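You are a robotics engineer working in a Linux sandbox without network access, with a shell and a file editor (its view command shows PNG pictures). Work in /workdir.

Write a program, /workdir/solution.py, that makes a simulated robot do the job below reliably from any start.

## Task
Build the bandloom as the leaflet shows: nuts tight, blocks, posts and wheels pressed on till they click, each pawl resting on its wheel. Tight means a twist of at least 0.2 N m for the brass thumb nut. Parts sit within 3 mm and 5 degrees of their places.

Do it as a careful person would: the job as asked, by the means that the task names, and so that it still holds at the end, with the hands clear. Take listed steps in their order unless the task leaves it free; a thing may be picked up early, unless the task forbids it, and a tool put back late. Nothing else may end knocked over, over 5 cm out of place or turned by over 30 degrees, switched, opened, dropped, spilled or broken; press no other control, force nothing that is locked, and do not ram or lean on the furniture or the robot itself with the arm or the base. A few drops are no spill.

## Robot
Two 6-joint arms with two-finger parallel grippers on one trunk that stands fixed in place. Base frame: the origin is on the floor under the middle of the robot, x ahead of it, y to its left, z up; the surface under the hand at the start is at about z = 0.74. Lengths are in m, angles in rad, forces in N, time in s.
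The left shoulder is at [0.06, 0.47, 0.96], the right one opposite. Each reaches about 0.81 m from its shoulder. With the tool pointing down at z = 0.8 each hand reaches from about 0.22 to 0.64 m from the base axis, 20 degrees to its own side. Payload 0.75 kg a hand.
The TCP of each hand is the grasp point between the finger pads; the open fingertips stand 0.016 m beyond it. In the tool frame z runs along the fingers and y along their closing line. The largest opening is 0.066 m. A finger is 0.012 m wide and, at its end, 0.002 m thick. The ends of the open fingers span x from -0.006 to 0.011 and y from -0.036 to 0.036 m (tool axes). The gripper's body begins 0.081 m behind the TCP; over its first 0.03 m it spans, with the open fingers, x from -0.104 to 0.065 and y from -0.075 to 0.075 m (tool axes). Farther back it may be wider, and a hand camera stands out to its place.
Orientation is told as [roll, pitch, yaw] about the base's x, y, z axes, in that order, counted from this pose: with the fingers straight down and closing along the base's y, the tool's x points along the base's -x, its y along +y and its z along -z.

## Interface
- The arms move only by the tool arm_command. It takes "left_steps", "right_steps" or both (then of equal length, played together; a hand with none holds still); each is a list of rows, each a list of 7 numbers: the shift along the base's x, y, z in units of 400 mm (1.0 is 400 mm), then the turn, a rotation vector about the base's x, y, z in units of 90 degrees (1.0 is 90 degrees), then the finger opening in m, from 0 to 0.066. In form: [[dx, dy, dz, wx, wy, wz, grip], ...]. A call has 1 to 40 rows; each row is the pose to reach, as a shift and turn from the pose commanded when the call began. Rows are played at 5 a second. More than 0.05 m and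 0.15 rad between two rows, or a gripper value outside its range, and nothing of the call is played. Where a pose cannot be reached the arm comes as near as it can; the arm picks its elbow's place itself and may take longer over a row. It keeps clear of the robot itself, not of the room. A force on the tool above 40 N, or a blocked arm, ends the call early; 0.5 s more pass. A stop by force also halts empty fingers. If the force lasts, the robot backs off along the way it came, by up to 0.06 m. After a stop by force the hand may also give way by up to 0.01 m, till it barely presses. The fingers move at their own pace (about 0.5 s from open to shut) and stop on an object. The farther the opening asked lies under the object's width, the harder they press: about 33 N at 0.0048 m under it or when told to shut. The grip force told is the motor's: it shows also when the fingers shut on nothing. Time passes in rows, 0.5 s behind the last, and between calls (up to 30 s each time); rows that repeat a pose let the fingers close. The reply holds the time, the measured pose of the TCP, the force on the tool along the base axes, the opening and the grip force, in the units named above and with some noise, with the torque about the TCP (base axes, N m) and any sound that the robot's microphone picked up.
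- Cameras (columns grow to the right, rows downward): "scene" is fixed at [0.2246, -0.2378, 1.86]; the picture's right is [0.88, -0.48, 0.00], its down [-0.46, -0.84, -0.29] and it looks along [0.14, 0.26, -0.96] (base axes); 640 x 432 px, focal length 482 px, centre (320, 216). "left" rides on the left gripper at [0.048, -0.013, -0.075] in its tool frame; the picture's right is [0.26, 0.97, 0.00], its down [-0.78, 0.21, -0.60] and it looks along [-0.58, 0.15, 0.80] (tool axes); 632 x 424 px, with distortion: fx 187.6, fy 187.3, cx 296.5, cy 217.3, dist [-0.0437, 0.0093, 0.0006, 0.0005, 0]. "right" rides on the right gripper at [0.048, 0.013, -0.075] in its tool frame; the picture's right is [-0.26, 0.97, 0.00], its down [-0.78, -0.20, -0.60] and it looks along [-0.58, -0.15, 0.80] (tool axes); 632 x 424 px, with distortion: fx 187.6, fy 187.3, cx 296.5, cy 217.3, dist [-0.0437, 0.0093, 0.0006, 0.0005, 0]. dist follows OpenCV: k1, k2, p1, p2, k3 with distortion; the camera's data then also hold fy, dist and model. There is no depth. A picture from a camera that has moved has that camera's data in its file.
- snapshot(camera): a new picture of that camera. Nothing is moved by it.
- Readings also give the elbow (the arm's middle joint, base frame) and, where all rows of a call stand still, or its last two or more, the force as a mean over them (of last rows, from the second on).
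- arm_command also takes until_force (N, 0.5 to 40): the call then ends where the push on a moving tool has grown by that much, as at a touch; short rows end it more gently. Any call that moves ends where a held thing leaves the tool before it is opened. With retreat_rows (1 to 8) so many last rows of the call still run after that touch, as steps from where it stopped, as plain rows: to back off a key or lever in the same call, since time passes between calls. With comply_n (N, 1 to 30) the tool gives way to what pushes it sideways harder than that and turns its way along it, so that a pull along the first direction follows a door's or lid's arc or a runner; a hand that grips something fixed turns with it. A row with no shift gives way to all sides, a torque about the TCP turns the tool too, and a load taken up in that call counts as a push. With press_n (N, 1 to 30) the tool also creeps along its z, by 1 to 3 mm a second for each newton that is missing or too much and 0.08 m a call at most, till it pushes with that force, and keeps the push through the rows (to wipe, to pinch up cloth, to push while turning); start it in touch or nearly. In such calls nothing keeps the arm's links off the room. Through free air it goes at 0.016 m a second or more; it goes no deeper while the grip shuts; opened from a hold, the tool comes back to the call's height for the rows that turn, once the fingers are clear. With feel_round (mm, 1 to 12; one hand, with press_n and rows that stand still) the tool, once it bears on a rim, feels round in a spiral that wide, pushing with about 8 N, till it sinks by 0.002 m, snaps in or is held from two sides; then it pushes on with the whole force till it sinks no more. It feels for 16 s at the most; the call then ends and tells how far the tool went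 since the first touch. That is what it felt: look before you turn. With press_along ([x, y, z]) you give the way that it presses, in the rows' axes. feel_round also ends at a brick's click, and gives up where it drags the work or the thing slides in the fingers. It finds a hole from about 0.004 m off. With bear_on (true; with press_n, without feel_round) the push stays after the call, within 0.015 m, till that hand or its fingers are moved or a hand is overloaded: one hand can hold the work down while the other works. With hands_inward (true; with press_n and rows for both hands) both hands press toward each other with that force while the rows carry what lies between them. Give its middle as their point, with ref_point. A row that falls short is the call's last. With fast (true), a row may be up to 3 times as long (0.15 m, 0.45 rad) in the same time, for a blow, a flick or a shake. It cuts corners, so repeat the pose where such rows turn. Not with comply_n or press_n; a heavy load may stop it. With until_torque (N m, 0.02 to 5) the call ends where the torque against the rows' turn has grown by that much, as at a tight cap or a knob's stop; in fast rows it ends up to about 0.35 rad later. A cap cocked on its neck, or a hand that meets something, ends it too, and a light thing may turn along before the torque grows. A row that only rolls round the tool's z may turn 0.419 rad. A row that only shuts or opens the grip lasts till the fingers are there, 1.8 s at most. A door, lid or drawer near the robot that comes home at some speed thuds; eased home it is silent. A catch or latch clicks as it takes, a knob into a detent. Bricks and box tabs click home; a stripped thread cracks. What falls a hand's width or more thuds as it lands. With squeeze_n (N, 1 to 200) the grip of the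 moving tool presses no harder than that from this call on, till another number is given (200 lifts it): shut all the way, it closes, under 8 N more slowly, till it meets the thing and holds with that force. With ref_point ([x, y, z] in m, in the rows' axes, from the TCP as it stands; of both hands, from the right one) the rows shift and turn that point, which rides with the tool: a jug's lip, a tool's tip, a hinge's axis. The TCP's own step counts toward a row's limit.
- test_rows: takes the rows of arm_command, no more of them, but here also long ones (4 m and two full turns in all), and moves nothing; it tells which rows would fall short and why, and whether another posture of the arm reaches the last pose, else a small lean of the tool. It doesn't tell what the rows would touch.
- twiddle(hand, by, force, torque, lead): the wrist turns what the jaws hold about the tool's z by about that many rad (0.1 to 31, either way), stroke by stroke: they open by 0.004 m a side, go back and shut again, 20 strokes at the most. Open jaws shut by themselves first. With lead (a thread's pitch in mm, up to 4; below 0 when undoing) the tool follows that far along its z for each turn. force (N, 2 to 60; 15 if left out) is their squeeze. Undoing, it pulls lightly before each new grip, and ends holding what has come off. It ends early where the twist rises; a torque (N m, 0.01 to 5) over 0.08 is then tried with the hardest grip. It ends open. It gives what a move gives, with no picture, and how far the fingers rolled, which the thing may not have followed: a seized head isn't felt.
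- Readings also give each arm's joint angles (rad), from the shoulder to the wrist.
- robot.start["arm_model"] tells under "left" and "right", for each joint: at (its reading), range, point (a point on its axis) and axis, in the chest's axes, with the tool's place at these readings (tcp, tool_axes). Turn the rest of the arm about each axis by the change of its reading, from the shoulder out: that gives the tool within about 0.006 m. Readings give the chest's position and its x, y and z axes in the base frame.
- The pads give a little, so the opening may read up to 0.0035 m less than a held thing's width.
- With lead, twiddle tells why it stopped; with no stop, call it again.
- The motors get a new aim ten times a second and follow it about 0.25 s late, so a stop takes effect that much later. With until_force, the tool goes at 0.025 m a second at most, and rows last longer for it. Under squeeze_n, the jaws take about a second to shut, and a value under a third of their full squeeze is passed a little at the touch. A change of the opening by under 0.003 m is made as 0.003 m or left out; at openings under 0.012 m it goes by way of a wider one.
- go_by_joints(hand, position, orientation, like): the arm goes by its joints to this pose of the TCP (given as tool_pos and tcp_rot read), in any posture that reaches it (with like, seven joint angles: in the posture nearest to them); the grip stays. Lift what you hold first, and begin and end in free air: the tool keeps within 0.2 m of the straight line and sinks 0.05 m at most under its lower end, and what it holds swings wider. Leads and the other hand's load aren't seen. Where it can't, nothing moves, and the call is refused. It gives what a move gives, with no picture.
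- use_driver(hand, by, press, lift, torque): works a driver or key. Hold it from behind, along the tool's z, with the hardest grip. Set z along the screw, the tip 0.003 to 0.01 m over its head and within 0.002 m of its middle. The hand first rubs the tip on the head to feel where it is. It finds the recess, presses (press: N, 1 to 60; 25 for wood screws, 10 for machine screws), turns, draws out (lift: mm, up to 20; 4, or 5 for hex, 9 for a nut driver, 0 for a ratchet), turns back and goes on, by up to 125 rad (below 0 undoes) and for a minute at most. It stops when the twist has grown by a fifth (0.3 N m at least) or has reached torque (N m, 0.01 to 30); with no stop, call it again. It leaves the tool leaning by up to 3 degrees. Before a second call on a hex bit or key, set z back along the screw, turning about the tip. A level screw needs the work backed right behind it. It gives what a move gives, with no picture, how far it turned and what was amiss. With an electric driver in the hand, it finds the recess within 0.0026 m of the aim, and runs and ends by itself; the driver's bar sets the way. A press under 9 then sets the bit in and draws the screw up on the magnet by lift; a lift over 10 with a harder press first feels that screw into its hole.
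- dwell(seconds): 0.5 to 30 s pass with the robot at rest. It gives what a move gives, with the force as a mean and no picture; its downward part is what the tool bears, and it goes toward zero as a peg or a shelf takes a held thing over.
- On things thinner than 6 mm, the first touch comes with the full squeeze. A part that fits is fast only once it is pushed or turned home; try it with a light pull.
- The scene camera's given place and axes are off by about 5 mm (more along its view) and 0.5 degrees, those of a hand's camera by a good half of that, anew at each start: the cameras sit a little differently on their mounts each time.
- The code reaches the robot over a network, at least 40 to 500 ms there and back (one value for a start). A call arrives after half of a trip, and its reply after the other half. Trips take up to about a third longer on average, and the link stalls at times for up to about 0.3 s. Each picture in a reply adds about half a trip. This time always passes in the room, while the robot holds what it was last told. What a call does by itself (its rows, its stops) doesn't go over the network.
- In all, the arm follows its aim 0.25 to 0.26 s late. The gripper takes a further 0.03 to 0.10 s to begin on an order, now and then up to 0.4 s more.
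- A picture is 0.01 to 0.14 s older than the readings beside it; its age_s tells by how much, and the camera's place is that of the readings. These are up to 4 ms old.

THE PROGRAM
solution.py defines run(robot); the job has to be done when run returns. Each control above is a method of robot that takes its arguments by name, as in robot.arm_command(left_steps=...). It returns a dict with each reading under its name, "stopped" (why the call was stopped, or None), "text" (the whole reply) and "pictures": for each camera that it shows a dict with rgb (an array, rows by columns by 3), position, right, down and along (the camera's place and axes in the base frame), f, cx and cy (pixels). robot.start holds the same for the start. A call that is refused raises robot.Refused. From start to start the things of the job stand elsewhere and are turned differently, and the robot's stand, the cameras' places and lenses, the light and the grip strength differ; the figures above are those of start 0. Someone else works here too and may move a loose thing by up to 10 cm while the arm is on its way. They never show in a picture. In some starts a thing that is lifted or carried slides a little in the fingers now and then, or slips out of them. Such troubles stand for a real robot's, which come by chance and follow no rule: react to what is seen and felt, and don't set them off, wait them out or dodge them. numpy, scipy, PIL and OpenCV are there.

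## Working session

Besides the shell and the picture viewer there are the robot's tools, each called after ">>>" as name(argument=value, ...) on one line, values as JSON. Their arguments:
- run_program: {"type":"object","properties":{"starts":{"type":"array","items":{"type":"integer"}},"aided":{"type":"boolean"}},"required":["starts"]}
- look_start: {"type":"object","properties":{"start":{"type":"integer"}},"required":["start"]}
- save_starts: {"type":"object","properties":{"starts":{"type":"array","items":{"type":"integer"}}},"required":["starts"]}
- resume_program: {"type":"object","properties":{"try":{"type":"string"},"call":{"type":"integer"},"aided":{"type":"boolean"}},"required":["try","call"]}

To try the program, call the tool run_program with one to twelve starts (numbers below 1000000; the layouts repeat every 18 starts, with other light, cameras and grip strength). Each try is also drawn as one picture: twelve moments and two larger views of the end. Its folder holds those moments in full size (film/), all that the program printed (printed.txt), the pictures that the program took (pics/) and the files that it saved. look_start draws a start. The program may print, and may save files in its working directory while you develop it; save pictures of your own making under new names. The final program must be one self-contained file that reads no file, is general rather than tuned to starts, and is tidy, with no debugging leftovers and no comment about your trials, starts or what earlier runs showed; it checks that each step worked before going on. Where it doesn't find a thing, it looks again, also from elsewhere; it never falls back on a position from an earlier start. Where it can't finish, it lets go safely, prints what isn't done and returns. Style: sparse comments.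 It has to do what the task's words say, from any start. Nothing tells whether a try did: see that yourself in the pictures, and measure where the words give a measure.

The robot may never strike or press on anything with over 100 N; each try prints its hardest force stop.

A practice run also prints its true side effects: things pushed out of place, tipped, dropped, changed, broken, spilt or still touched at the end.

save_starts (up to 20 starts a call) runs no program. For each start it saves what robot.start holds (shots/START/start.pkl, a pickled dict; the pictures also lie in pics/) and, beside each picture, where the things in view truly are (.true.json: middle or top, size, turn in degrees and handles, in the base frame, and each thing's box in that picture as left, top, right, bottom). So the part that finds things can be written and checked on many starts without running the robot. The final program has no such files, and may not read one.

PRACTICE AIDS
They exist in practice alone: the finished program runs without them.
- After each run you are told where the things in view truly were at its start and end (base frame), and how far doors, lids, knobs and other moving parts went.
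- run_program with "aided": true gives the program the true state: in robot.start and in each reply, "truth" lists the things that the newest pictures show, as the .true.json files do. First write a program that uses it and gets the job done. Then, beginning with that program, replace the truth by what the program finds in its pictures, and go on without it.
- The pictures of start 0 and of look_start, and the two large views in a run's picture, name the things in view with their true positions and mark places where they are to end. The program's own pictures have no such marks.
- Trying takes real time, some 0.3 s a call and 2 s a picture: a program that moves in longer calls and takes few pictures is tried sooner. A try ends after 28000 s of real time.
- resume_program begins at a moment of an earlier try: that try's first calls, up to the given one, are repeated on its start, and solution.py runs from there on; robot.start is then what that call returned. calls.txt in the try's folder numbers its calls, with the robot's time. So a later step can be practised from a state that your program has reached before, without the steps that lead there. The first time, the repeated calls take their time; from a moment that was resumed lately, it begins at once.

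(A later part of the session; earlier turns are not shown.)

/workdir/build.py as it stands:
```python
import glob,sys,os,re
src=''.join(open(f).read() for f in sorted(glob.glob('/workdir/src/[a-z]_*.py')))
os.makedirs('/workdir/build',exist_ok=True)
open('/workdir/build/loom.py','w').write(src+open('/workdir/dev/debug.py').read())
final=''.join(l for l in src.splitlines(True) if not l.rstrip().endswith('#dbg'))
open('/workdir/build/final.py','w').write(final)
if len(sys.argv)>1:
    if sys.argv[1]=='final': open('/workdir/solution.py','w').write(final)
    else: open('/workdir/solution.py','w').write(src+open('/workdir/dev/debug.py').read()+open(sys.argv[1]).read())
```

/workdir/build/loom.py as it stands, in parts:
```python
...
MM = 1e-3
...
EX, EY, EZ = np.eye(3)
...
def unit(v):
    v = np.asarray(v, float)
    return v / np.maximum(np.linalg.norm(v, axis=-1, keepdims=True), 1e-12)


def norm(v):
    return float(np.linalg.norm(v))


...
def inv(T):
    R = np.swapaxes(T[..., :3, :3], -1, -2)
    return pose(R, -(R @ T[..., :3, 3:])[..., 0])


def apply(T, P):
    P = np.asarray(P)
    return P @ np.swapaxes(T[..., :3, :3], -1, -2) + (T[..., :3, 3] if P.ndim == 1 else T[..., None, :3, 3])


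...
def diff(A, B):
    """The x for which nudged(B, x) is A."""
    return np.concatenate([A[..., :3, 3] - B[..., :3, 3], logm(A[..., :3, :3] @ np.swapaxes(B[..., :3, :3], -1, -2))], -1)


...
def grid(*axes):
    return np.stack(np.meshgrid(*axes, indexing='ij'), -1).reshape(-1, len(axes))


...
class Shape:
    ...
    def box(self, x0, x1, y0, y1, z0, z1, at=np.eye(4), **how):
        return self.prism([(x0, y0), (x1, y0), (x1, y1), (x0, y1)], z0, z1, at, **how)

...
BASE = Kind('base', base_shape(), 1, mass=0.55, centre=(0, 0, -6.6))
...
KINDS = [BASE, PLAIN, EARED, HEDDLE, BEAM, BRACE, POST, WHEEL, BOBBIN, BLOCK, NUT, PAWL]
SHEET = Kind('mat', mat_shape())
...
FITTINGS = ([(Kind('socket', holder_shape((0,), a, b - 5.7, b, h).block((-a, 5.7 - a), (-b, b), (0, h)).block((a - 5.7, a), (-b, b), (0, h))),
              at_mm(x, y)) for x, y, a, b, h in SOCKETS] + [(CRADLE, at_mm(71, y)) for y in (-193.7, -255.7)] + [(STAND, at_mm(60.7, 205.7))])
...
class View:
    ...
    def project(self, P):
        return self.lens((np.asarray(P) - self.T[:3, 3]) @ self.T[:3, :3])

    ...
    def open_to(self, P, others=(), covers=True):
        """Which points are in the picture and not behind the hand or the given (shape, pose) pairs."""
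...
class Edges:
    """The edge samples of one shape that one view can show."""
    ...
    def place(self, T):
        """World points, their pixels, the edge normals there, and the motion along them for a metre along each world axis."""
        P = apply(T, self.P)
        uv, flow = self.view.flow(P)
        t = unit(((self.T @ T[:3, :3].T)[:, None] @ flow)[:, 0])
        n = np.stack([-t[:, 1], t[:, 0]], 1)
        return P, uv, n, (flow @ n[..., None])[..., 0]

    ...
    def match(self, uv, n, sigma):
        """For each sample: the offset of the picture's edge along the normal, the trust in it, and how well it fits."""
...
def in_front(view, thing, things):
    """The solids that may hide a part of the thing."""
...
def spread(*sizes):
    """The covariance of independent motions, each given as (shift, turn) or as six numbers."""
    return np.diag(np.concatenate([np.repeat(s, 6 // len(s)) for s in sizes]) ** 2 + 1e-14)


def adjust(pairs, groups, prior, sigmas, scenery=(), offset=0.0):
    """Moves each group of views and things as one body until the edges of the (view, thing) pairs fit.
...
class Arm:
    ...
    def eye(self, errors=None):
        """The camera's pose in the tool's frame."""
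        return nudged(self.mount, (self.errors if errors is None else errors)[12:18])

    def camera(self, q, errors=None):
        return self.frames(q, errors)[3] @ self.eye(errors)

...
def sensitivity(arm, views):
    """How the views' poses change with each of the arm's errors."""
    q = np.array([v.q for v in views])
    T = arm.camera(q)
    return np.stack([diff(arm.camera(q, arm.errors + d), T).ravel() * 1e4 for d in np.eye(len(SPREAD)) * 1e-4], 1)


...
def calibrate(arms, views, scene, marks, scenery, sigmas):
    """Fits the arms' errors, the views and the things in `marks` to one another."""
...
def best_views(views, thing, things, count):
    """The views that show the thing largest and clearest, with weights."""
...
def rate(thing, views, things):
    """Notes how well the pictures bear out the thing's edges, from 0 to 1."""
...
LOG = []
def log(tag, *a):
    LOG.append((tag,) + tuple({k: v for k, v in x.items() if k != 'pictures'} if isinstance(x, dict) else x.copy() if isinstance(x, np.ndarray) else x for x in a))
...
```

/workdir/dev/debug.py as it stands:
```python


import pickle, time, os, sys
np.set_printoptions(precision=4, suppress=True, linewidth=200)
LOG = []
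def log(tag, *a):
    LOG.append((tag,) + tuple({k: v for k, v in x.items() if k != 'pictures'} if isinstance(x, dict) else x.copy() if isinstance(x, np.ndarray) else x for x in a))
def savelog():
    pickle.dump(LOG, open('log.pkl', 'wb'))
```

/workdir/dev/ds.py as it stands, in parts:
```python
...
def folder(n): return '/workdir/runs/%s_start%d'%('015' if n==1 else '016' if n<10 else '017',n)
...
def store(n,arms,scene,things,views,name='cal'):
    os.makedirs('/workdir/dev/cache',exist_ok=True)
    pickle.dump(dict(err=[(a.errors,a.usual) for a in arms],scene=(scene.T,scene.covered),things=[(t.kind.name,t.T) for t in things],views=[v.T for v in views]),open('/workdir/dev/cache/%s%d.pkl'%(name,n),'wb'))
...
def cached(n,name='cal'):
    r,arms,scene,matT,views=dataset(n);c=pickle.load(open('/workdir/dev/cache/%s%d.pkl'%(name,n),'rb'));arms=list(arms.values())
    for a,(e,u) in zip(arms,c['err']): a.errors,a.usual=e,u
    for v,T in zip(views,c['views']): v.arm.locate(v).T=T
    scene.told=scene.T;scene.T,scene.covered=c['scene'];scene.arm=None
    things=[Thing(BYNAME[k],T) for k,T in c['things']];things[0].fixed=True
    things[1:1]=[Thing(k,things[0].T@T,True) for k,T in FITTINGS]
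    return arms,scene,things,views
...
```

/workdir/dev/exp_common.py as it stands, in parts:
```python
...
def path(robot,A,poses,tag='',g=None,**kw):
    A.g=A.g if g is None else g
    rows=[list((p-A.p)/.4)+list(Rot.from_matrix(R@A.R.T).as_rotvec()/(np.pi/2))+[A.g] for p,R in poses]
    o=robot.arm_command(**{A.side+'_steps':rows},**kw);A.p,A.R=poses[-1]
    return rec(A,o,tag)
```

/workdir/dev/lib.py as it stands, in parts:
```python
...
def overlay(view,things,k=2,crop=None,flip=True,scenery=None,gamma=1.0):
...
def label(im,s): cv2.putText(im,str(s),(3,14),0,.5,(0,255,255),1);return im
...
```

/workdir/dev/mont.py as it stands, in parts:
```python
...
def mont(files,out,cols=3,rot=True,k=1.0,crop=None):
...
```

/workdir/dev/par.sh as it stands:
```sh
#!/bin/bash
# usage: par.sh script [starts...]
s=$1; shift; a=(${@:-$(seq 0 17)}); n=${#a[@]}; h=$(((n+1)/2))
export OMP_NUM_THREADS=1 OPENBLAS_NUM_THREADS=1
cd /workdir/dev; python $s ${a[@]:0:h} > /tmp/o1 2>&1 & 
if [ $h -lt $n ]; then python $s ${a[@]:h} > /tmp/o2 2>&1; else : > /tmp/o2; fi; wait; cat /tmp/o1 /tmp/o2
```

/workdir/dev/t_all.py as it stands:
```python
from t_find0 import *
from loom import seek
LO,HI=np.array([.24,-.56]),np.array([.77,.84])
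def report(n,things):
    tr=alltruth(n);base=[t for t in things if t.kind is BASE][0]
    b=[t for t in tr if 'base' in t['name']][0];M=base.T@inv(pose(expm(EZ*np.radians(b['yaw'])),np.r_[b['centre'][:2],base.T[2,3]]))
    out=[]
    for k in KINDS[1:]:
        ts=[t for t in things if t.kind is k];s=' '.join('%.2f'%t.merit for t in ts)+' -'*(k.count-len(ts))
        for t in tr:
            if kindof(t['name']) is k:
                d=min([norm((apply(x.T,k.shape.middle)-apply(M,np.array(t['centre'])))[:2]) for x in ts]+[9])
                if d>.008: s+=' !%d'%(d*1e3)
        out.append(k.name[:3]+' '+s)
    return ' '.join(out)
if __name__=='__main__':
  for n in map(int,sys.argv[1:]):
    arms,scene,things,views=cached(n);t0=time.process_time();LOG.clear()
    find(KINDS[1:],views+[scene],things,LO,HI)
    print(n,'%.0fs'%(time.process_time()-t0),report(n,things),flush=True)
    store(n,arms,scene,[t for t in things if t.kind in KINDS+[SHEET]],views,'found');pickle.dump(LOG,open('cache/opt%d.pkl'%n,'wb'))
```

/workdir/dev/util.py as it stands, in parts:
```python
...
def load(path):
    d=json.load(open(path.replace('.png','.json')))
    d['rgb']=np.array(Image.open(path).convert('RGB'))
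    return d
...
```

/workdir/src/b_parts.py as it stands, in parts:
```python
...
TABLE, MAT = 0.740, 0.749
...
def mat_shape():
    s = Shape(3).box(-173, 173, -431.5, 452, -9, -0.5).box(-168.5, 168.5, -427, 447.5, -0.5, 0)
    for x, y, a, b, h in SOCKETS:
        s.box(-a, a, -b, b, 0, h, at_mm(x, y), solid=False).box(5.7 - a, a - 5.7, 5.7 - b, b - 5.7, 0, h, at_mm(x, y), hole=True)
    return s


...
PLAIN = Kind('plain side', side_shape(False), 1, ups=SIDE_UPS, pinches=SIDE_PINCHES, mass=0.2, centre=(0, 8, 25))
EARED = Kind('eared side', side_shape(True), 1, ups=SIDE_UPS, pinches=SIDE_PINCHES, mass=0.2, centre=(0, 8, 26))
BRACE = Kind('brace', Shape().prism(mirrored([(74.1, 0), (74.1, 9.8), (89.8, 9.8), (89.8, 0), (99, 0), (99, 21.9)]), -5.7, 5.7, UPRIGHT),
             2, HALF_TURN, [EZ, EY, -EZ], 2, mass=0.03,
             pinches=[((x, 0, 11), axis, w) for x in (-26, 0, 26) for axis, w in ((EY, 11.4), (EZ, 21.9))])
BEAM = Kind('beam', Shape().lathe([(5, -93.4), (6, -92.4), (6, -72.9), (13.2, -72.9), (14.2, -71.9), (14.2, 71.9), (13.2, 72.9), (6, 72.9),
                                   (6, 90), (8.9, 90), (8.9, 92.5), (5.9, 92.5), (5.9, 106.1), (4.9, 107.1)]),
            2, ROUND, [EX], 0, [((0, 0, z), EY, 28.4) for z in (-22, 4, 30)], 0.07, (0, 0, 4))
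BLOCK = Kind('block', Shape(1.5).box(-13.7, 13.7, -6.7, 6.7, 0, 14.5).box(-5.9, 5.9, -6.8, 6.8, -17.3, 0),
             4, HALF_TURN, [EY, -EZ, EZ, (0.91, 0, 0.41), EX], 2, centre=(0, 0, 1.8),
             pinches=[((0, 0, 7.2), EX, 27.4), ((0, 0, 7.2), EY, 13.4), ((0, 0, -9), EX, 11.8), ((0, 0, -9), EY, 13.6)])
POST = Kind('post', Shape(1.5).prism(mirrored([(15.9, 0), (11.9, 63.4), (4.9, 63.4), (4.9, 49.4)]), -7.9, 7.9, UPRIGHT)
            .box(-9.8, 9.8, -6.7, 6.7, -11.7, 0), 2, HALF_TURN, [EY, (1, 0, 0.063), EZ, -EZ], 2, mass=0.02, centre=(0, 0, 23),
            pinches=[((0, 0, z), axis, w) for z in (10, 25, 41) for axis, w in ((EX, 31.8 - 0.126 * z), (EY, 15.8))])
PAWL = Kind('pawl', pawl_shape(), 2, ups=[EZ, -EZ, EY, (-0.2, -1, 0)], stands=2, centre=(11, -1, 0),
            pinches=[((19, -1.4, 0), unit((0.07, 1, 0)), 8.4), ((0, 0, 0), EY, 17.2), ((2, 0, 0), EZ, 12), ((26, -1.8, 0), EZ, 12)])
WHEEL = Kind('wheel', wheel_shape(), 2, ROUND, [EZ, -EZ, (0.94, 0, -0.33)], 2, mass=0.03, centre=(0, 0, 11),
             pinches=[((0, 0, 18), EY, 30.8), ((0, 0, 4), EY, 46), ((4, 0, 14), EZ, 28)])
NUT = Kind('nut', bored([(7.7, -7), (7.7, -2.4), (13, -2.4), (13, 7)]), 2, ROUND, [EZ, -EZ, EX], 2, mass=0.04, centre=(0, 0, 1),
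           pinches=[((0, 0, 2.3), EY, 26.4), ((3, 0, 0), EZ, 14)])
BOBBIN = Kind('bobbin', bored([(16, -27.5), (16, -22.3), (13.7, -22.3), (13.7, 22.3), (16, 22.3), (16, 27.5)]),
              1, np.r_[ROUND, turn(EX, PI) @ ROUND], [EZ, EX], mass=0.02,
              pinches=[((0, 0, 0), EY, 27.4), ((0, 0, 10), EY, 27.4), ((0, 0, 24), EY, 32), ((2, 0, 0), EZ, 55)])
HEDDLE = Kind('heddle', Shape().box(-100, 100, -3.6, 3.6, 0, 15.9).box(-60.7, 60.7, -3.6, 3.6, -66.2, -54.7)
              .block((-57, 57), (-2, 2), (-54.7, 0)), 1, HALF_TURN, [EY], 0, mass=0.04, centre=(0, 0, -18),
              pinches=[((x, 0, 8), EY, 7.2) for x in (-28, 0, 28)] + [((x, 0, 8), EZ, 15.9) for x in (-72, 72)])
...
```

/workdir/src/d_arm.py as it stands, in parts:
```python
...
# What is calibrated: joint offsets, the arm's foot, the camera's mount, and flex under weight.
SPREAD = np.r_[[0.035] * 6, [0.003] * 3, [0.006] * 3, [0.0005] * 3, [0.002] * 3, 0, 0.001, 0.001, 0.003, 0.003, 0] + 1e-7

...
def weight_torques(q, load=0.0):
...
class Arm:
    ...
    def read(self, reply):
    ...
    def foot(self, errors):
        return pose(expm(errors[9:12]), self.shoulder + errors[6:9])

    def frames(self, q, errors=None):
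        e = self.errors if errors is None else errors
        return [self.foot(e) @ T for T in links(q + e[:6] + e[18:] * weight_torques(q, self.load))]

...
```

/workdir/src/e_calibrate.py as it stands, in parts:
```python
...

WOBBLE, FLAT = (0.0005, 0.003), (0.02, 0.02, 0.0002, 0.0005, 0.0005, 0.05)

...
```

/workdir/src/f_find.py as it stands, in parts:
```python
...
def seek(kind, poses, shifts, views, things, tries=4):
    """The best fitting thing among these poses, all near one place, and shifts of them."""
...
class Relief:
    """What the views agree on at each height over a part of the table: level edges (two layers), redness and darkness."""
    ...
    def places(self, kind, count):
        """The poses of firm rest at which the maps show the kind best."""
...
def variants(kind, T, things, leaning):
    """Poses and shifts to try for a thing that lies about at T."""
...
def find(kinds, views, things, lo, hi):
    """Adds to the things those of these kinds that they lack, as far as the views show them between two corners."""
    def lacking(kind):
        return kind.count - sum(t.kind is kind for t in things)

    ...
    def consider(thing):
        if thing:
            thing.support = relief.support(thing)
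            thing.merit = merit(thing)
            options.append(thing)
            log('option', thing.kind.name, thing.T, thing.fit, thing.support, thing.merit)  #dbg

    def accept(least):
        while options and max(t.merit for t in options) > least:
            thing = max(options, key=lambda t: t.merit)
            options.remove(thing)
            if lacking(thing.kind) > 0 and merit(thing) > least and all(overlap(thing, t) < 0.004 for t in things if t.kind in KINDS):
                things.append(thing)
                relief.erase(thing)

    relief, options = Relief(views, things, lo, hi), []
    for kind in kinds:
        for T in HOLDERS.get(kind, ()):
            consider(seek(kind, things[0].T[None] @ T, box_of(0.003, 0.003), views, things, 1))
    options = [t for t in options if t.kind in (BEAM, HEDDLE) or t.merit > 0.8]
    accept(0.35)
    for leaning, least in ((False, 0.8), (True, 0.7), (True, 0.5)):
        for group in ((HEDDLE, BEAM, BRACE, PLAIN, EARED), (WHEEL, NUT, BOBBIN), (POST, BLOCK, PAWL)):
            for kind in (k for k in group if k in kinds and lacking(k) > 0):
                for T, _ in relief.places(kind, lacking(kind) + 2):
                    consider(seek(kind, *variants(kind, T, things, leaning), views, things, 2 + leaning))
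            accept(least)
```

```bash
cd /workdir/dev; cat > t_free.py <<'EOF'
from t_all import *
import loom
def good(things,views):
    out=[]
    for t in things:
        if t.kind in KINDS[1:] and rate(t,best_views(views,t,things,5)[0],things)>.55: out.append(t)
    return out
def lines(pairs,things,acc):
    for v,t in pairs:
        e=Edges(v,t.shape,t.T,in_front(v,t,things))
        if len(e)<3: continue
        P,uv,n,G=e.place(t.T);r,w,g=e.match(uv,n,1.5)
        i=np.array([np.flatnonzero((t.shape.P==p).all(1))[0] for p in e.P]);s=t.shape
        N1,N2=s.N1[i],s.N2[i];c=(N1*N2).sum(1,keepdims=True);flat=abs(c[:,0])>.9
        A,B=(N1-c*N2)/(1-c*c+1e-9),(N2-c*N1)/(1-c*c+1e-9)
        A[flat]=N1[flat];B[flat]=np.cross(s.T[i],N1)[flat]
        G=G@t.T[:3,:3];J=np.c_[(G*A).sum(1),(G*B).sum(1)]*MM
        for l,j,rr,ww,gg,sm in zip(e.line,J,r,w,g,s.smooth[i]):
            a=acc.setdefault((t.kind.name,int(l)),np.zeros(8));a+=np.r_[np.outer(j,j).ravel()*ww,j*rr*ww,gg,1]
if __name__=='__main__':
  loom.WOBBLE=(.002,.01)
  for n in map(int,sys.argv[1:]):
    arms,scene,things,views=cached(n,'found');mat=things[0];base=[t for t in things if t.kind is BASE][0];t0=time.process_time()
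    marks=[mat,base]+good(things,views+[scene])
    calibrate(arms,views,scene,marks,things,(3,2.5,2,1.5,1.5,1.2,1.2,1,1))
    for t,(k,T) in zip(things[1:],FITTINGS): t.T=mat.T@T
    t1=time.process_time();out=[];acc={}
    for v in views:
        pairs=[(v,t) for t in marks]
        x,C,f=adjust(pairs,[[v]],spread((.003,.02)),(1,),things);out.append(dict(side=v.arm.side,q=v.q,T=v.T,C=C,gap=v.gap))
        lines([(v,t) for t in marks if norm(t.centre-v.T[:3,3])<.15+t.shape.radius],things,acc)
    pickle.dump((out,acc),open('cache/free%d.pkl'%n,'wb'));store(n,arms,scene,[t for t in things if t.kind in KINDS+[SHEET]],views,'joint')
    res=np.array([diff(v.T,v.arm.camera(v.q)) for v in views])
    print(n,'%.0f'%(t1-t0),len(marks),(res.std(0)*1e3).round(1),(np.median([np.sqrt(np.diag(o['C'])) for o in out],0)*1e3).round(2))
EOF
./par.sh t_free.py; cat > t_lines.py <<'EOF'
from ds import *
acc={}
for n in range(18):
    for k,a in pickle.load(open('cache/free%d.pkl'%n,'rb'))[1].items(): acc[k]=acc.get(k,0)+a
for name in sys.argv[1:]:
    kind=[k for k in KINDS+[SHEET] if name in k.name][0];s=kind.shape;print(kind.name)
    for (k,l),a in sorted(acc.items()):
        if k!=kind.name or a[7]<250: continue
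        H=a[:4].reshape(2,2);d=np.linalg.solve(H+np.eye(2)*.03*np.trace(H),a[4:6]);i=np.flatnonzero(s.line==l);m=i[len(i)//2]
        if abs(d).max()>.17: print('  ',l,(s.P[m]*1e3).round(1).tolist(),s.N1[m].round(1).tolist(),s.N2[m].round(1).tolist(),'d %.2f %.2f fit %.2f n%d'%(*d,a[6]/a[7],a[7]))
EOF
python t_lines.py mat base | head -50
```

```text
0 2 19 [0.6 0.8 0.7 2.8 2.5 1.4] [0.14 0.1  0.1  0.26 0.53 0.22]
1 2 19 [0.7 1.3 1.  6.4 4.2 2.8] [0.15 0.1  0.11 0.31 0.6  0.22]
2 2 18 [0.9 0.9 1.3 2.2 3.  1.4] [0.15 0.1  0.11 0.31 0.61 0.23]
3 2 17 [1.1 0.8 0.8 5.3 5.3 1.9] [0.17 0.12 0.13 0.45 0.59 0.26]
4 2 18 [0.7 0.6 0.7 2.8 2.9 1.6] [0.16 0.1  0.11 0.32 0.6  0.23]
5 2 21 [0.7 0.7 0.4 2.8 3.  2. ] [0.14 0.1  0.1  0.35 0.55 0.24]
6 2 18 [0.9 0.7 0.7 3.9 3.3 1.4] [0.15 0.1  0.1  0.33 0.55 0.23]
7 2 18 [1.  0.5 0.8 2.4 3.9 1.6] [0.15 0.1  0.1  0.29 0.58 0.22]
8 2 21 [1.6 1.2 0.7 5.3 7.5 1.8] [0.13 0.09 0.09 0.23 0.53 0.19]
9 2 20 [0.8 0.9 0.5 2.4 3.4 1.9] [0.14 0.09 0.08 0.26 0.56 0.22]
10 2 21 [0.8 1.  0.6 4.7 3.2 1.5] [0.14 0.08 0.09 0.28 0.55 0.19]
11 2 20 [0.8 0.7 0.5 2.4 2.9 1.1] [0.14 0.1  0.11 0.28 0.54 0.22]
12 2 20 [0.7 0.9 0.5 3.4 4.7 1.8] [0.19 0.13 0.14 0.42 0.66 0.28]
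13 2 16 [0.8 1.  0.7 2.8 4.2 2. ] [0.15 0.11 0.1  0.32 0.63 0.24]
14 2 22 [0.8 0.6 0.8 2.1 2.4 1.6] [0.14 0.1  0.09 0.28 0.54 0.2 ]
15 2 20 [1.6 1.3 1.  5.2 8.9 2.9] [0.15 0.11 0.11 0.27 0.62 0.22]
16 2 19 [1.1 0.8 0.7 3.2 4.5 2.5] [0.17 0.12 0.15 0.37 0.66 0.29]
17 2 19 [0.8 0.8 0.8 2.1 3.8 1.9] [0.16 0.1  0.1  0.37 0.61 0.25]
mat
   3 [0.0, 452.0, -9.0] [0.0, 1.0, -0.0] [-0.0, -0.0, -1.0] d -0.55 -0.18 fit 0.57 n1484
   5 [0.0, -431.5, -0.5] [0.0, -1.0, 0.0] [0.0, 0.0, 1.0] d -0.01 -0.63 fit 0.60 n12661
   6 [173.0, 11.8, -0.5] [1.0, 0.0, 0.0] [0.0, 0.0, 1.0] d -0.03 -0.94 fit 0.57 n26393
   7 [0.0, 452.0, -0.5] [0.0, 1.0, -0.0] [0.0, 0.0, 1.0] d -0.23 -0.27 fit 0.56 n4363
   8 [-173.0, 8.7, -0.5] [-1.0, 0.0, 0.0] [0.0, 0.0, 1.0] d 0.03 -0.77 fit 0.63 n28662
   17 [1.5, -427.0, 0.0] [0.0, -1.0, 0.0] [0.0, 0.0, 1.0] d 0.26 -0.13 fit 0.80 n12275
   18 [168.5, 11.7, 0.0] [1.0, 0.0, 0.0] [0.0, 0.0, 1.0] d 1.01 0.01 fit 0.69 n24920
   19 [-1.5, 447.5, 0.0] [0.0, 1.0, -0.0] [0.0, 0.0, 1.0] d 0.10 -0.25 fit 0.70 n3984
   20 [-168.5, 8.8, 0.0] [-1.0, 0.0, 0.0] [0.0, 0.0, 1.0] d 1.04 -0.09 fit 0.63 n28056
   30 [-59.5, -191.7, 17.7] [1.0, 0.0, 0.0] [0.0, 0.0, 1.0] d 0.18 -0.16 fit 0.86 n1457
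   31 [-72.5, -178.1, 17.7] [0.0, 1.0, -0.0] [0.0, 0.0, 1.0] d 0.28 -0.35 fit 0.84 n1572
   32 [-85.5, -191.7, 17.7] [-1.0, 0.0, 0.0] [0.0, 0.0, 1.0] d -0.12 -0.25 fit 0.85 n1368
   33 [-85.5, -205.3, 10.3] [-1.0, 0.0, 0.0] [0.0, -1.0, 0.0] d -0.18 0.24 fit 0.84 n400
   35 [-59.5, -178.1, 10.3] [1.0, 0.0, 0.0] [0.0, 1.0, -0.0] d -0.20 0.07 fit 0.74 n669
   36 [-85.5, -178.1, 10.3] [0.0, 1.0, -0.0] [-1.0, 0.0, 0.0] d 0.03 -0.52 fit 0.71 n540
   41 [-72.5, -199.6, 17.7] [-0.0, 1.0, -0.0] [0.0, 0.0, 1.0] d 0.53 -0.41 fit 0.79 n779
   42 [-65.2, -191.7, 17.7] [-1.0, -0.0, -0.0] [0.0, 0.0, 1.0] d -0.42 -0.12 fit 0.81 n787
   43 [-72.5, -183.8, 17.7] [-0.0, -1.0, 0.0] [0.0, 0.0, 1.0] d 0.55 0.11 fit 0.68 n830
   55 [-72.5, -238.1, 17.7] [0.0, 1.0, -0.0] [0.0, 0.0, 1.0] d 0.25 -0.35 fit 0.85 n1275
   56 [-85.5, -251.7, 17.7] [-1.0, 0.0, 0.0] [0.0, 0.0, 1.0] d -0.06 -0.23 fit 0.88 n1154
   57 [-85.5, -265.3, 10.3] [-1.0, 0.0, 0.0] [0.0, -1.0, 0.0] d -0.13 0.23 fit 0.85 n368
   59 [-59.5, -238.1, 10.3] [1.0, 0.0, 0.0] [0.0, 1.0, -0.0] d -0.24 0.01 fit 0.70 n603
   60 [-85.5, -238.1, 10.3] [0.0, 1.0, -0.0] [-1.0, 0.0, 0.0] d 0.05 -0.33 fit 0.72 n436
   65 [-72.5, -259.6, 17.7] [-0.0, 1.0, -0.0] [0.0, 0.0, 1.0] d 0.57 -0.29 fit 0.83 n665
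   66 [-65.2, -251.7, 17.7] [-1.0, -0.0, -0.0] [0.0, 0.0, 1.0] d -0.33 -0.12 fit 0.84 n618
   67 [-72.5, -243.8, 17.7] [-0.0, -1.0, 0.0] [0.0, 0.0, 1.0] d 0.62 0.09 fit 0.68 n664
   79 [-72.5, -298.1, 17.7] [0.0, 1.0, -0.0] [0.0, 0.0, 1.0] d 0.21 -0.18 fit 0.85 n1180
   80 [-85.5, -311.7, 17.7] [-1.0, 0.0, 0.0] [0.0, 0.0, 1.0] d 0.07 -0.24 fit 0.86 n1098
   82 [-59.5, -325.3, 10.3] [0.0, -1.0, 0.0] [1.0, 0.0, 0.0] d 0.22 -0.13 fit 0.78 n614
   83 [-59.5, -298.1, 10.3] [1.0, 0.0, 0.0] [0.0, 1.0, -0.0] d -0.23 0.13 fit 0.71 n685
   84 [-85.5, -298.1, 10.3] [0.0, 1.0, -0.0] [-1.0, 0.0, 0.0] d -0.08 -0.17 fit 0.75 n517
   89 [-72.5, -319.6, 17.7] [-0.0, 1.0, -0.0] [0.0, 0.0, 1.0] d 0.59 -0.15 fit 0.83 n549
   90 [-65.2, -311.7, 17.7] [-1.0, -0.0, -0.0] [0.0, 0.0, 1.0] d -0.23 -0.16 fit 0.86 n579
   91 [-72.5, -303.8, 17.7] [-0.0, -1.0, 0.0] [0.0, 0.0, 1.0] d 0.77 -0.05 fit 0.67 n520
   92 [-79.8, -311.7, 17.7] [1.0, -0.0, -0.0] [0.0, 0.0, 1.0] d -0.25 0.02 fit 0.87 n572
   103 [-72.5, -358.1, 17.7] [0.0, 1.0, -0.0] [0.0, 0.0, 1.0] d 0.24 -0.05 fit 0.88 n1326
   105 [-85.5, -385.3, 10.3] [-1.0, 0.0, 0.0] [0.0, -1.0, 0.0] d -0.19 0.17 fit 0.84 n338
   106 [-59.5, -385.3, 10.3] [0.0, -1.0, 0.0] [1.0, 0.0, 0.0] d -0.03 -0.42 fit 0.73 n637
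   107 [-59.5, -358.1, 10.3] [1.0, 0.0, 0.0] [0.0, 1.0, -0.0] d -0.22 0.22 fit 0.73 n708
   113 [-72.5, -379.6, 17.7] [-0.0, 1.0, -0.0] [0.0, 0.0, 1.0] d 0.64 -0.02 fit 0.84 n728
   114 [-65.2, -371.7, 17.7] [-1.0, -0.0, -0.0] [0.0, 0.0, 1.0] d -0.21 -0.02 fit 0.87 n707
   115 [-72.5, -363.8, 17.7] [-0.0, -1.0, 0.0] [0.0, 0.0, 1.0] d 0.78 -0.03 fit 0.63 n705
   116 [-79.8, -371.7, 17.7] [1.0, -0.0, -0.0] [0.0, 0.0, 1.0] d -0.24 0.05 fit 0.86 n701
   117 [-79.8, -379.6, 10.3] [1.0, -0.0, -0.0] [-0.0, 1.0, -0.0] d -0.60 0.08 fit 0.53 n299
   125 [58.9, -420.9, 12.8] [0.0, -1.0, 0.0] [0.0, 0.0, 1.0] d -0.11 -0.21 fit 0.62 n1868
   126 [75.7, -408.0, 12.8] [1.0, 0.0, 0.0] [0.0, 0.0, 1.0] d 0.31 -0.18 fit 0.85 n1413
   127 [58.9, -395.1, 12.8] [0.0, 1.0, -0.0] [0.0, 0.0, 1.0] d 0.25 0.16 fit 0.89 n1950
   128 [42.1, -408.0, 12.8] [-1.0, 0.0, 0.0] [0.0, 0.0, 1.0] d 0.20 0.01 fit 0.82 n1547
   129 [42.1, -420.9, 8.0] [-1.0, 0.0, 0.0] [0.0, -1.0, 0.0] d -0.23 -0.11 fit 0.65 n503
```

```bash
cd /workdir; python - <<'EOF'
s=open('src/b_parts.py').read()
s=s.replace("box(-173, 173, -431.5, 452, -9, -0.5).box(-168.5, 168.5, -427, 447.5, -0.5, 0)","box(-173.3, 173.3, -431.6, 451.6, -9, -1.5).box(-170, 170, -427.8, 448, -1.5, 0)")
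open('src/b_parts.py','w').write(s)
EOF
python build.py; cd dev; ./par.sh t_free.py > /dev/null; cat > t_ard.py <<'EOF'
from ds import *
def features(n,side):
    arms,scene,things,views=cached(n,'joint');arm=[a for a in arms if a.side==side][0]
    out=[o for o in pickle.load(open('cache/free%d.pkl'%n,'rb'))[0] if o['side']==side]
    G=[l for l in pickle.load(open(folder(n)+'/log.pkl','rb')) if l[0]=='glide' and l[1]==side]
    q=np.array([o['q'] for o in out]);way=np.array([min(G,key=lambda g:norm(g[3]-x))[4] for x in q])
    e=arm.errors.copy();T=arm.camera(q,e);F=arm.frames(q,e);p=T[:,:3,3]
    def motion(axis,at): return np.c_[np.cross(axis,p-at),axis]
    up,fore,wr,tool=F;foot=np.broadcast_to(arm.foot(e),up.shape)
    A=[motion(foot[:,:3,2],foot[:,:3,3]),motion(up[:,:3,1],up[:,:3,3]),motion(fore[:,:3,1],fore[:,:3,3]),motion(fore[:,:3,2],wr[:,:3,3]),motion(wr[:,:3,1],wr[:,:3,3]),motion(tool[:,:3,2],wr[:,:3,3])]
    tq=weight_torques(q);f={}
    R=tool[:,:3,:3];t6=np.cross(R@np.array([-1.,0,0]),-EZ);t6=(t6*R[:,:,2]).sum(1);tq[:,5]=t6
    for j in range(6):
        f['off%d'%j]=A[j];f['sin%d'%j]=A[j]*np.sin(q[:,j:j+1]);f['cos%d'%j]=A[j]*np.cos(q[:,j:j+1]);f['lin%d'%j]=A[j]*q[:,j:j+1];f['way%d'%j]=A[j]*way[:,j:j+1]
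        f['s2%d'%j]=A[j]*np.sin(2*q[:,j:j+1]);f['c2%d'%j]=A[j]*np.cos(2*q[:,j:j+1])
        if j: f['tq%d'%j]=A[j]*tq[:,j:j+1];f['sg%d'%j]=A[j]*np.tanh(tq[:,j:j+1]/.05)
    for name,X in (('foot',foot),('up',up),('fore',fore),('wr',wr),('tool',tool)):
        for k in range(3):
            f['%sT%d'%(name,k)]=np.c_[X[:,:3,k],0*p];f['%sR%d'%(name,k)]=motion(X[:,:3,k],p if name=='tool' else X[:,:3,3])
    for k in range(3): f['camG%d'%k]=motion(np.cross(tool[:,:3,k],-EZ),wr[:,:3,3])
    r=diff(np.array([o['T'] for o in out]),T)+(sensitivity(arm,[type('v',(),dict(q=x)) for x in q])@(e-arm.usual)).reshape(-1,6)
    return list(f),np.stack([x.ravel() for x in f.values()],1),r.ravel(),[o['C'] for o in out]
if not os.path.exists('cache/ard.pkl') or len(sys.argv)>1: pickle.dump([features(n,s) for n in range(18) for s in ('left','right')],open('cache/ard.pkl','wb'))
D=pickle.load(open('cache/ard.pkl','rb'));names=D[0][0];K=len(names)
sig=np.array([.03 if k.startswith('off') else .003 for k in names]);mu=np.zeros(K);wob=np.array([.0003]*3+[.001]*3);rob=[np.ones(len(d[3])) for d in D]
for it in range(150):
    S=np.zeros(K);g=np.zeros(K);R=[];Hm=np.eye(K)/.004**2;bm=-mu/.004**2;V=np.zeros(6);Vg=np.zeros(6)
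    for d,w in zip(D,rob):
        _,J,r,C=d;N=block_diag(*[(2*c+np.diag(wob**2))/x for c,x in zip(C,w)]);Ci=np.linalg.inv((J*sig**2)@J.T+N);a=Ci@(r-J@mu)
        S+=(J.T@a)**2;JC=J.T@Ci;g+=np.einsum('ij,ji->i',JC,J);Hm+=JC@J;bm+=J.T@a
        V+=((a.reshape(-1,6)**2)/w[:,None]).sum(0);Vg+=(np.diag(Ci).reshape(-1,6)/w[:,None]).sum(0)
        e=(N@a).reshape(-1,6);R.append(e);w[:]=[min(1,12/(6+x@np.linalg.solve(2*c+np.diag(wob**2),x))) for x,c in zip(e,C)]
    sig*=(S/g)**.35;mu+=np.linalg.solve(Hm,bm);wob*=(V/Vg)**.35
print('wob',wob*1e3,'median res',np.median(abs(np.concatenate(R)),0)*1.48e3,'outliers',np.mean(np.concatenate(rob)<.3))
sd=np.sqrt(np.diag(np.linalg.inv(Hm)))
print('; '.join('%s %.1f±%.1f'%(k,m*1e3,s*1e3) for k,m,s,u in zip(names,mu,sig,sd) if s>4e-4 or abs(m)>max(3*u,3e-4)))
EOF
python t_ard.py 1
```

```text
wob [0.3722 0.3481 0.3357 1.1211 1.2468 0.7306] median res [0.5076 0.36   0.3875 1.1649 1.9112 0.7983] outliers 0.047979797979797977
off0 0.8±14.5; sin0 1.4±0.6; c20 2.1±0.4; off1 -0.3±5.7; sg1 -0.3±0.6; off2 -0.8±2.7; s22 -0.3±0.5; tq2 1.9±1.1; off3 -0.8±44.5; off4 1.5±19.8; cos4 0.1±0.7; s24 0.2±0.6; off5 1.8±38.1; cos5 -0.5±0.0; footT0 -0.1±1.5; footR0 0.2±3.7; footT1 -0.1±2.4; footR1 -0.4±6.8; footT2 -1.6±1.2; footR2 0.8±1.4; upT0 1.6±1.2; upR1 -0.3±0.6; upT2 0.2±1.1; upR2 -0.2±0.4; foreT0 1.3±0.3; foreR2 -0.8±4.5; wrT0 -0.6±0.0; wrR1 1.5±2.0; wrR2 -0.8±4.5; toolT0 0.2±0.8; toolR0 0.1±1.1; toolT1 0.3±0.7; toolR1 -1.3±0.9; camG2 0.0±0.9
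```

```bash
cd /workdir/dev; sed -i 's/>.17:/>.33:/' t_lines.py; python t_lines.py base plain eared heddle beam brace post wheel bobbin block nut pawl | sed 's/-0\.0/0/g; s/\.0\b//g; s/, /,/g'
```

```text
base
   1 [0,-115.5,-13.3] [0,-1,0] [0,0,-1] d -0.46 0.00 fit 0.67 n2224
   4 [-152,0,-13.3] [-1,0,0] [0,0,-1] d 0.24 0.52 fit 0.71 n561
   7 [0,115.5,0] [0,1,0] [0,0,1] d -0.35 0.28 fit 0.65 n7276
   119 [67.5,33.7,7.3] [-1,-0.2,0] [-0.7,-0.1,0.7] d -0.22 -0.33 fit 0.79 n589
   154 [-2.7,-61.3,19.8] [-1,-0.2,0] [-0.7,-0.1,0.7] d -0.23 -0.36 fit 0.68 n603
   189 [-2.7,18.7,19.8] [-1,-0.2,0] [-0.7,-0.1,0.7] d -0.26 -0.34 fit 0.71 n596
   233 [67.4,94.5,22.5] [-1,-0.2,0] [-0.8,-0.6,0] d -0.31 0.42 fit 0.69 n433
plain side
   1 [148,6.7,31.4] [1,0,0] [0,1,0] d 0.20 0.33 fit 0.81 n344
   23 [-95.2,6.7,74.8] [0,0,1] [0,1,0] d 0.41 0.11 fit 0.71 n585
   26 [-121.5,6.7,59.8] [1,0,0] [0,1,0] d -0.37 -0.15 fit 0.82 n363
   29 [-148,6.7,31.4] [-1,0,0] [0,1,0] d 0.38 0.13 fit 0.83 n439
   60 [1,-6.7,0] [0,0,-1] [0,-1,0] d -0.18 0.56 fit 0.81 n2630
   63 [138,0,74.8] [0.8,0,0.6] [0,0,1] d 0.34 0.29 fit 0.54 n281
   64 [121.5,0,74.8] [0,0,1] [-1,0,0] d -0.62 -0.25 fit 0.71 n278
   67 [108.5,0,74.8] [1,0,0] [0,0,1] d -0.26 -0.66 fit 0.69 n257
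   80 [-61.4,0,39.9] [0,0,1] [1,0,0] d -0.51 -0.39 fit 0.48 n251
   81 [-61.4,0,49.8] [1,0,0] [0,0,1] d 0.02 -0.55 fit 0.71 n286
   82 [-69.9,0,49.8] [0,0,1] [0.9,0,0.4] d 03 -0.34 fit 0.36 n272
   84 [-108.5,0,74.8] [0,0,1] [-1,0,0] d -0.33 -0.32 fit 0.59 n257
   97 [0,57,9.6] [0,1,0] [0,0,1] d 0.37 -0.17 fit 0.84 n2247
   103 [-73.3,26.1,9.6] [0,0,1] [0,0,1] d 0.08 -0.37 fit 0.87 n319
eared side
   83 [48.6,0,49.8] [1,0,0] [0,0,1] d -0.39 -0.30 fit 0.63 n265
   88 [-48.6,0,49.8] [0,0,1] [-1,0,0] d -0.42 -0.38 fit 0.65 n282
   91 [-61.4,0,49.8] [1,0,0] [0,0,1] d 09 -0.43 fit 0.63 n281
   109 [0,57,9.6] [0,1,0] [0,0,1] d 0.38 -0.23 fit 0.80 n2620
heddle
   1 [1,-3.6,0] [0,-1,0] [0,0,-1] d 0.34 02 fit 0.46 n560
   5 [1,-3.6,15.9] [0,-1,0] [0,0,1] d -0.27 0.37 fit 0.77 n1884
   13 [0,-3.6,-66.2] [0,-1,0] [0,0,-1] d -0.12 0.35 fit 0.88 n263
   15 [0,3.6,-66.2] [0,1,0] [0,0,-1] d 07 0.55 fit 0.65 n552
   19 [0,3.6,-54.7] [0,1,0] [0,0,1] d 04 0.60 fit 0.61 n634
beam
   1 [-5,-0.4,-93.4] [0,0,-1] [-0.7,-0.1,-0.7] d -0.58 -0.23 fit 0.60 n354
   85 [-14.1,-1.1,-71.9] [-0.7,-0.1,-0.7] [-1,-0.1,0] d 0.36 -0.28 fit 0.63 n1660
   126 [-14.1,-1.1,71.9] [-1,-0.1,0] [-0.7,-0.1,0.7] d -0.46 0.16 fit 0.66 n1261
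   137 [-2.2,14.1,1] [-0.1,1,0] [-0.2,1,0] d 0.35 0.11 fit 0.86 n1019
   138 [-4.4,13.5,1] [-0.2,1,0] [-0.4,0.9,0] d 0.36 05 fit 0.84 n1083
brace
   14 [82.9,-5.7,9.8] [0,0,-1] [0,-1,0] d 0.33 02 fit 0.87 n477
   22 [-81,-5.7,9.8] [0,0,-1] [0,-1,0] d 0.46 06 fit 0.86 n351
post
wheel
bobbin
block
nut
pawl
```

```bash
cd /workdir; python - <<'EOF'
s=open('src/d_arm.py').read()
i=s.index('SPREAD = ');j=s.index('\n',i)
s=s[:i]+"SPREAD = np.array([25, 12, 8, 50, 28, 45, 3, 3, 3, 6, 8, 4, 0.6, 0.6, 0.6, 1.5, 2, 1.5, 0, 1, 2.5, 2, 2, 0]) * 1e-3 + 1e-7"+s[j:]
open('src/d_arm.py','w').write(s)
s=open('src/e_calibrate.py').read()
s=s.replace("(0.0005, 0.003)","(0.0006, 0.0025)")
open('src/e_calibrate.py','w').write(s)
s=open('src/f_find.py').read()
i=s.index("    for leaning, least in")
s=s[:i]+'''    for leaning, extra, least in ((False, 2, 0.85), (True, 2, 0.75), (True, 6, 0.5)):
        for group in ((HEDDLE, BEAM, BRACE, PLAIN, EARED), (WHEEL, NUT, BOBBIN), (POST, BLOCK, PAWL)):
            for kind in (k for k in group if k in kinds and lacking(k) > 0):
                for T, _ in relief.places(kind, lacking(kind) + extra * (1 + kind.round)):
                    key = (kind, leaning) + tuple(T.round(4).ravel())
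                    if key not in tried:
                        tried.add(key)
                        consider(seek(kind, *variants(kind, T, things, leaning), views, things, 2 + leaning))
            accept(least - 0.1 * (POST not in group))
'''
s=s.replace("relief, options = Relief(views, things, lo, hi), []","relief, options, tried = Relief(views, things, lo, hi), [], set()")
open('src/f_find.py','w').write(s)
s=open('dev/t_all.py').read()
s=s.replace("""    print(n,'%.0fs'""","""    mat=things[0];base=[t for t in things if t.kind is BASE][0]
    calibrate(arms,views,scene,[mat,base]+[t for t in things if t.kind in KINDS[1:] and t.fit>.52],things,(3,2.5,2,1.5,1.5,1.2))
    for t,(k,T) in zip(things[1:],FITTINGS): t.T=mat.T@T
    things=[t for t in things if t.kind not in KINDS[1:] or t.merit>(.9 if t.kind in (POST,BLOCK,PAWL) else .7)];LOG.clear()
    find(KINDS[1:],views+[scene],things,LO,HI)
    print(n,'%.0fs'""")
open('dev/t_all.py','w').write(s)
EOF
python build.py; dev/par.sh t_cal2.py >/dev/null;dev/par.sh t_all.py
```

```text
0 16s pla 0.76 ear 0.97 hed 0.75 bea 0.95 0.88 bra 1.15 1.12 pos 1.10 0.97 whe 0.86 0.71 bob 0.79 blo 1.13 1.07 1.00 0.99 nut 1.10 0.98 paw 1.09 0.76
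1 16s pla 1.00 ear 0.79 hed 0.81 bea 0.96 0.89 bra 1.20 1.15 pos 0.98 0.96 whe 0.77 0.74 bob 0.46 !708 blo 0.98 1.04 1.07 0.82 nut 1.13 1.05 paw 1.08 1.07
2 19s pla 0.73 ear 0.77 hed 0.87 bea 0.96 0.91 bra 1.21 1.12 pos 0.92 0.91 whe 0.86 0.79 bob 0.99 blo 1.04 1.04 0.94 0.90 nut 1.00 0.76 paw 1.12 0.94
3 17s pla 0.98 ear 0.84 hed 0.71 bea 0.97 0.88 bra 1.15 1.10 pos 1.08 0.83 whe 0.74 0.74 bob 1.01 blo 1.08 1.14 1.11 0.62 nut 1.13 0.96 paw 1.08 0.57 !105
4 24s pla 0.90 ear 0.97 hed 0.90 bea 0.91 0.86 bra 1.07 1.06 pos 0.97 0.53 whe 0.78 0.69 bob 0.99 blo 1.10 1.01 0.67 0.57 !134 nut 1.16 1.06 paw 1.12 0.86
5 17s pla 0.99 ear 0.92 hed 0.78 bea 0.94 0.93 bra 1.20 1.09 pos 0.94 0.90 whe 0.80 0.77 bob 1.14 blo 1.10 1.09 1.04 1.00 nut 1.21 1.08 paw 1.12 0.87
6 14s pla 0.85 ear 0.76 hed 0.71 bea 0.98 0.94 bra 1.20 1.17 pos 1.04 0.81 whe 0.74 0.72 bob 1.11 blo 1.08 0.97 0.92 0.69 nut 1.21 1.18 paw 1.07 0.96
7 21s pla 1.02 ear 0.89 hed 0.89 bea 0.93 0.88 bra 1.19 1.12 pos 1.06 1.00 whe 0.81 0.78 bob 0.74 blo 1.14 0.86 0.54 0.47 nut 1.22 1.04 paw 1.05 0.86
8 20s pla 0.97 ear 0.91 hed 0.83 bea 0.88 0.88 bra 1.10 1.10 pos 1.00 0.87 whe 0.78 0.73 bob 1.01 blo 1.01 0.98 0.78 0.53 nut 1.00 0.99 paw 1.00 0.85
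9 13s pla 1.01 ear 0.77 hed 0.88 bea 0.96 0.93 bra 1.17 1.13 pos 0.91 0.89 whe 0.79 0.70 bob 0.80 blo 1.00 0.98 0.98 0.86 nut 1.25 1.08 paw 1.10 0.91
10 16s pla 0.96 ear 0.85 hed 0.87 bea 0.97 0.93 bra 1.12 1.11 pos 1.06 0.98 whe 0.78 0.74 bob 1.12 blo 1.00 1.00 1.02 0.84 nut 1.20 1.17 paw 1.17 1.06
11 21s pla 0.90 ear 0.89 hed 0.86 bea 0.92 0.92 bra 1.14 1.06 pos 0.74 0.63 whe 0.78 0.77 bob 0.77 blo 1.08 1.08 1.05 0.64 nut 1.21 0.95 paw 1.06 0.92
12 14s pla 0.90 ear 0.88 hed 0.89 bea 0.94 0.92 bra 1.18 1.11 pos 0.95 0.90 whe 0.80 0.78 bob 0.98 blo 1.11 1.07 1.03 1.03 nut 1.19 0.91 paw 1.09 1.01
13 21s pla 0.93 ear 0.95 hed 0.70 bea 0.93 0.93 bra 1.11 1.07 pos 1.02 0.63 whe 0.79 0.77 bob 0.83 blo 1.00 1.08 0.65 0.53 !280 nut 1.14 1.05 paw 1.02 1.02
14 13s pla 0.91 ear 0.85 hed 0.84 bea 0.93 0.91 bra 1.23 1.09 pos 0.92 0.83 whe 0.81 0.80 bob 0.82 blo 0.98 1.07 0.91 0.78 nut 1.22 1.09 paw 1.05 0.92
15 19s pla 0.98 ear 0.92 hed 0.80 bea 0.96 0.94 bra 1.17 1.16 pos 1.00 0.81 whe 0.80 0.76 bob 0.99 blo 0.97 0.97 0.70 0.76 nut 1.01 0.93 paw 1.07 1.06
16 25s pla 0.92 ear  - !9000 hed 0.81 bea 0.95 0.94 bra 1.20 1.15 pos 0.92 0.86 whe 0.72 0.73 bob 0.81 blo 1.13 1.10 1.00 0.99 nut 1.19 1.01 paw 1.07 1.01
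17 17s pla 0.93 ear 0.82 hed 0.84 bea 0.92 0.86 bra 1.20 1.12 pos 0.88 0.84 whe 0.88 0.76 bob 1.00 blo 1.03 1.12 0.93 - nut 1.22 0.96 paw 1.13 1.10
```

```bash
cd /workdir/dev; cat > t_area.py <<'EOF'
from t_all import *
def area(n,things,views,c,r,k,size=330):
    P=np.r_[c,MAT+.01]+grid((-r,0,r),(-r,0,r),[0])*.8
    vs=sorted(views,key=lambda v:-(v.open_to(P)*(unit(P-v.T[:3,3])@v.T[:3,2]>.5)*-unit(P-v.T[:3,3])[:,2]/np.linalg.norm(P-v.T[:3,3],axis=1)).sum())[:k];ims=[]
    for v in vs:
        uv=v.project(P);m=uv[4];h=np.clip(abs(uv-m).max(),40,130)
        ims.append(label(cv2.resize(overlay(v,[t for t in things if t.kind in KINDS],size/2/h,(m[0]-h,m[1]-h,m[0]+h,m[1]+h),scenery=things,gamma=.75),(size,size)),n))
    return ims
if __name__=='__main__':
  ims=[]
  for n in map(int,sys.argv[1:]):
    arms,scene,things,views=cached(n,'found')
    for p in ((100,-410),(-90,-390)): ims+=area(n,things,views,apply(things[0].T,np.r_[p,0]*MM)[:2],.08,1,400)
  mont(ims,'/tmp/a.png',4)
EOF
python t_area.py 3 4 7 8 11 13
```

```text
(no output)
```

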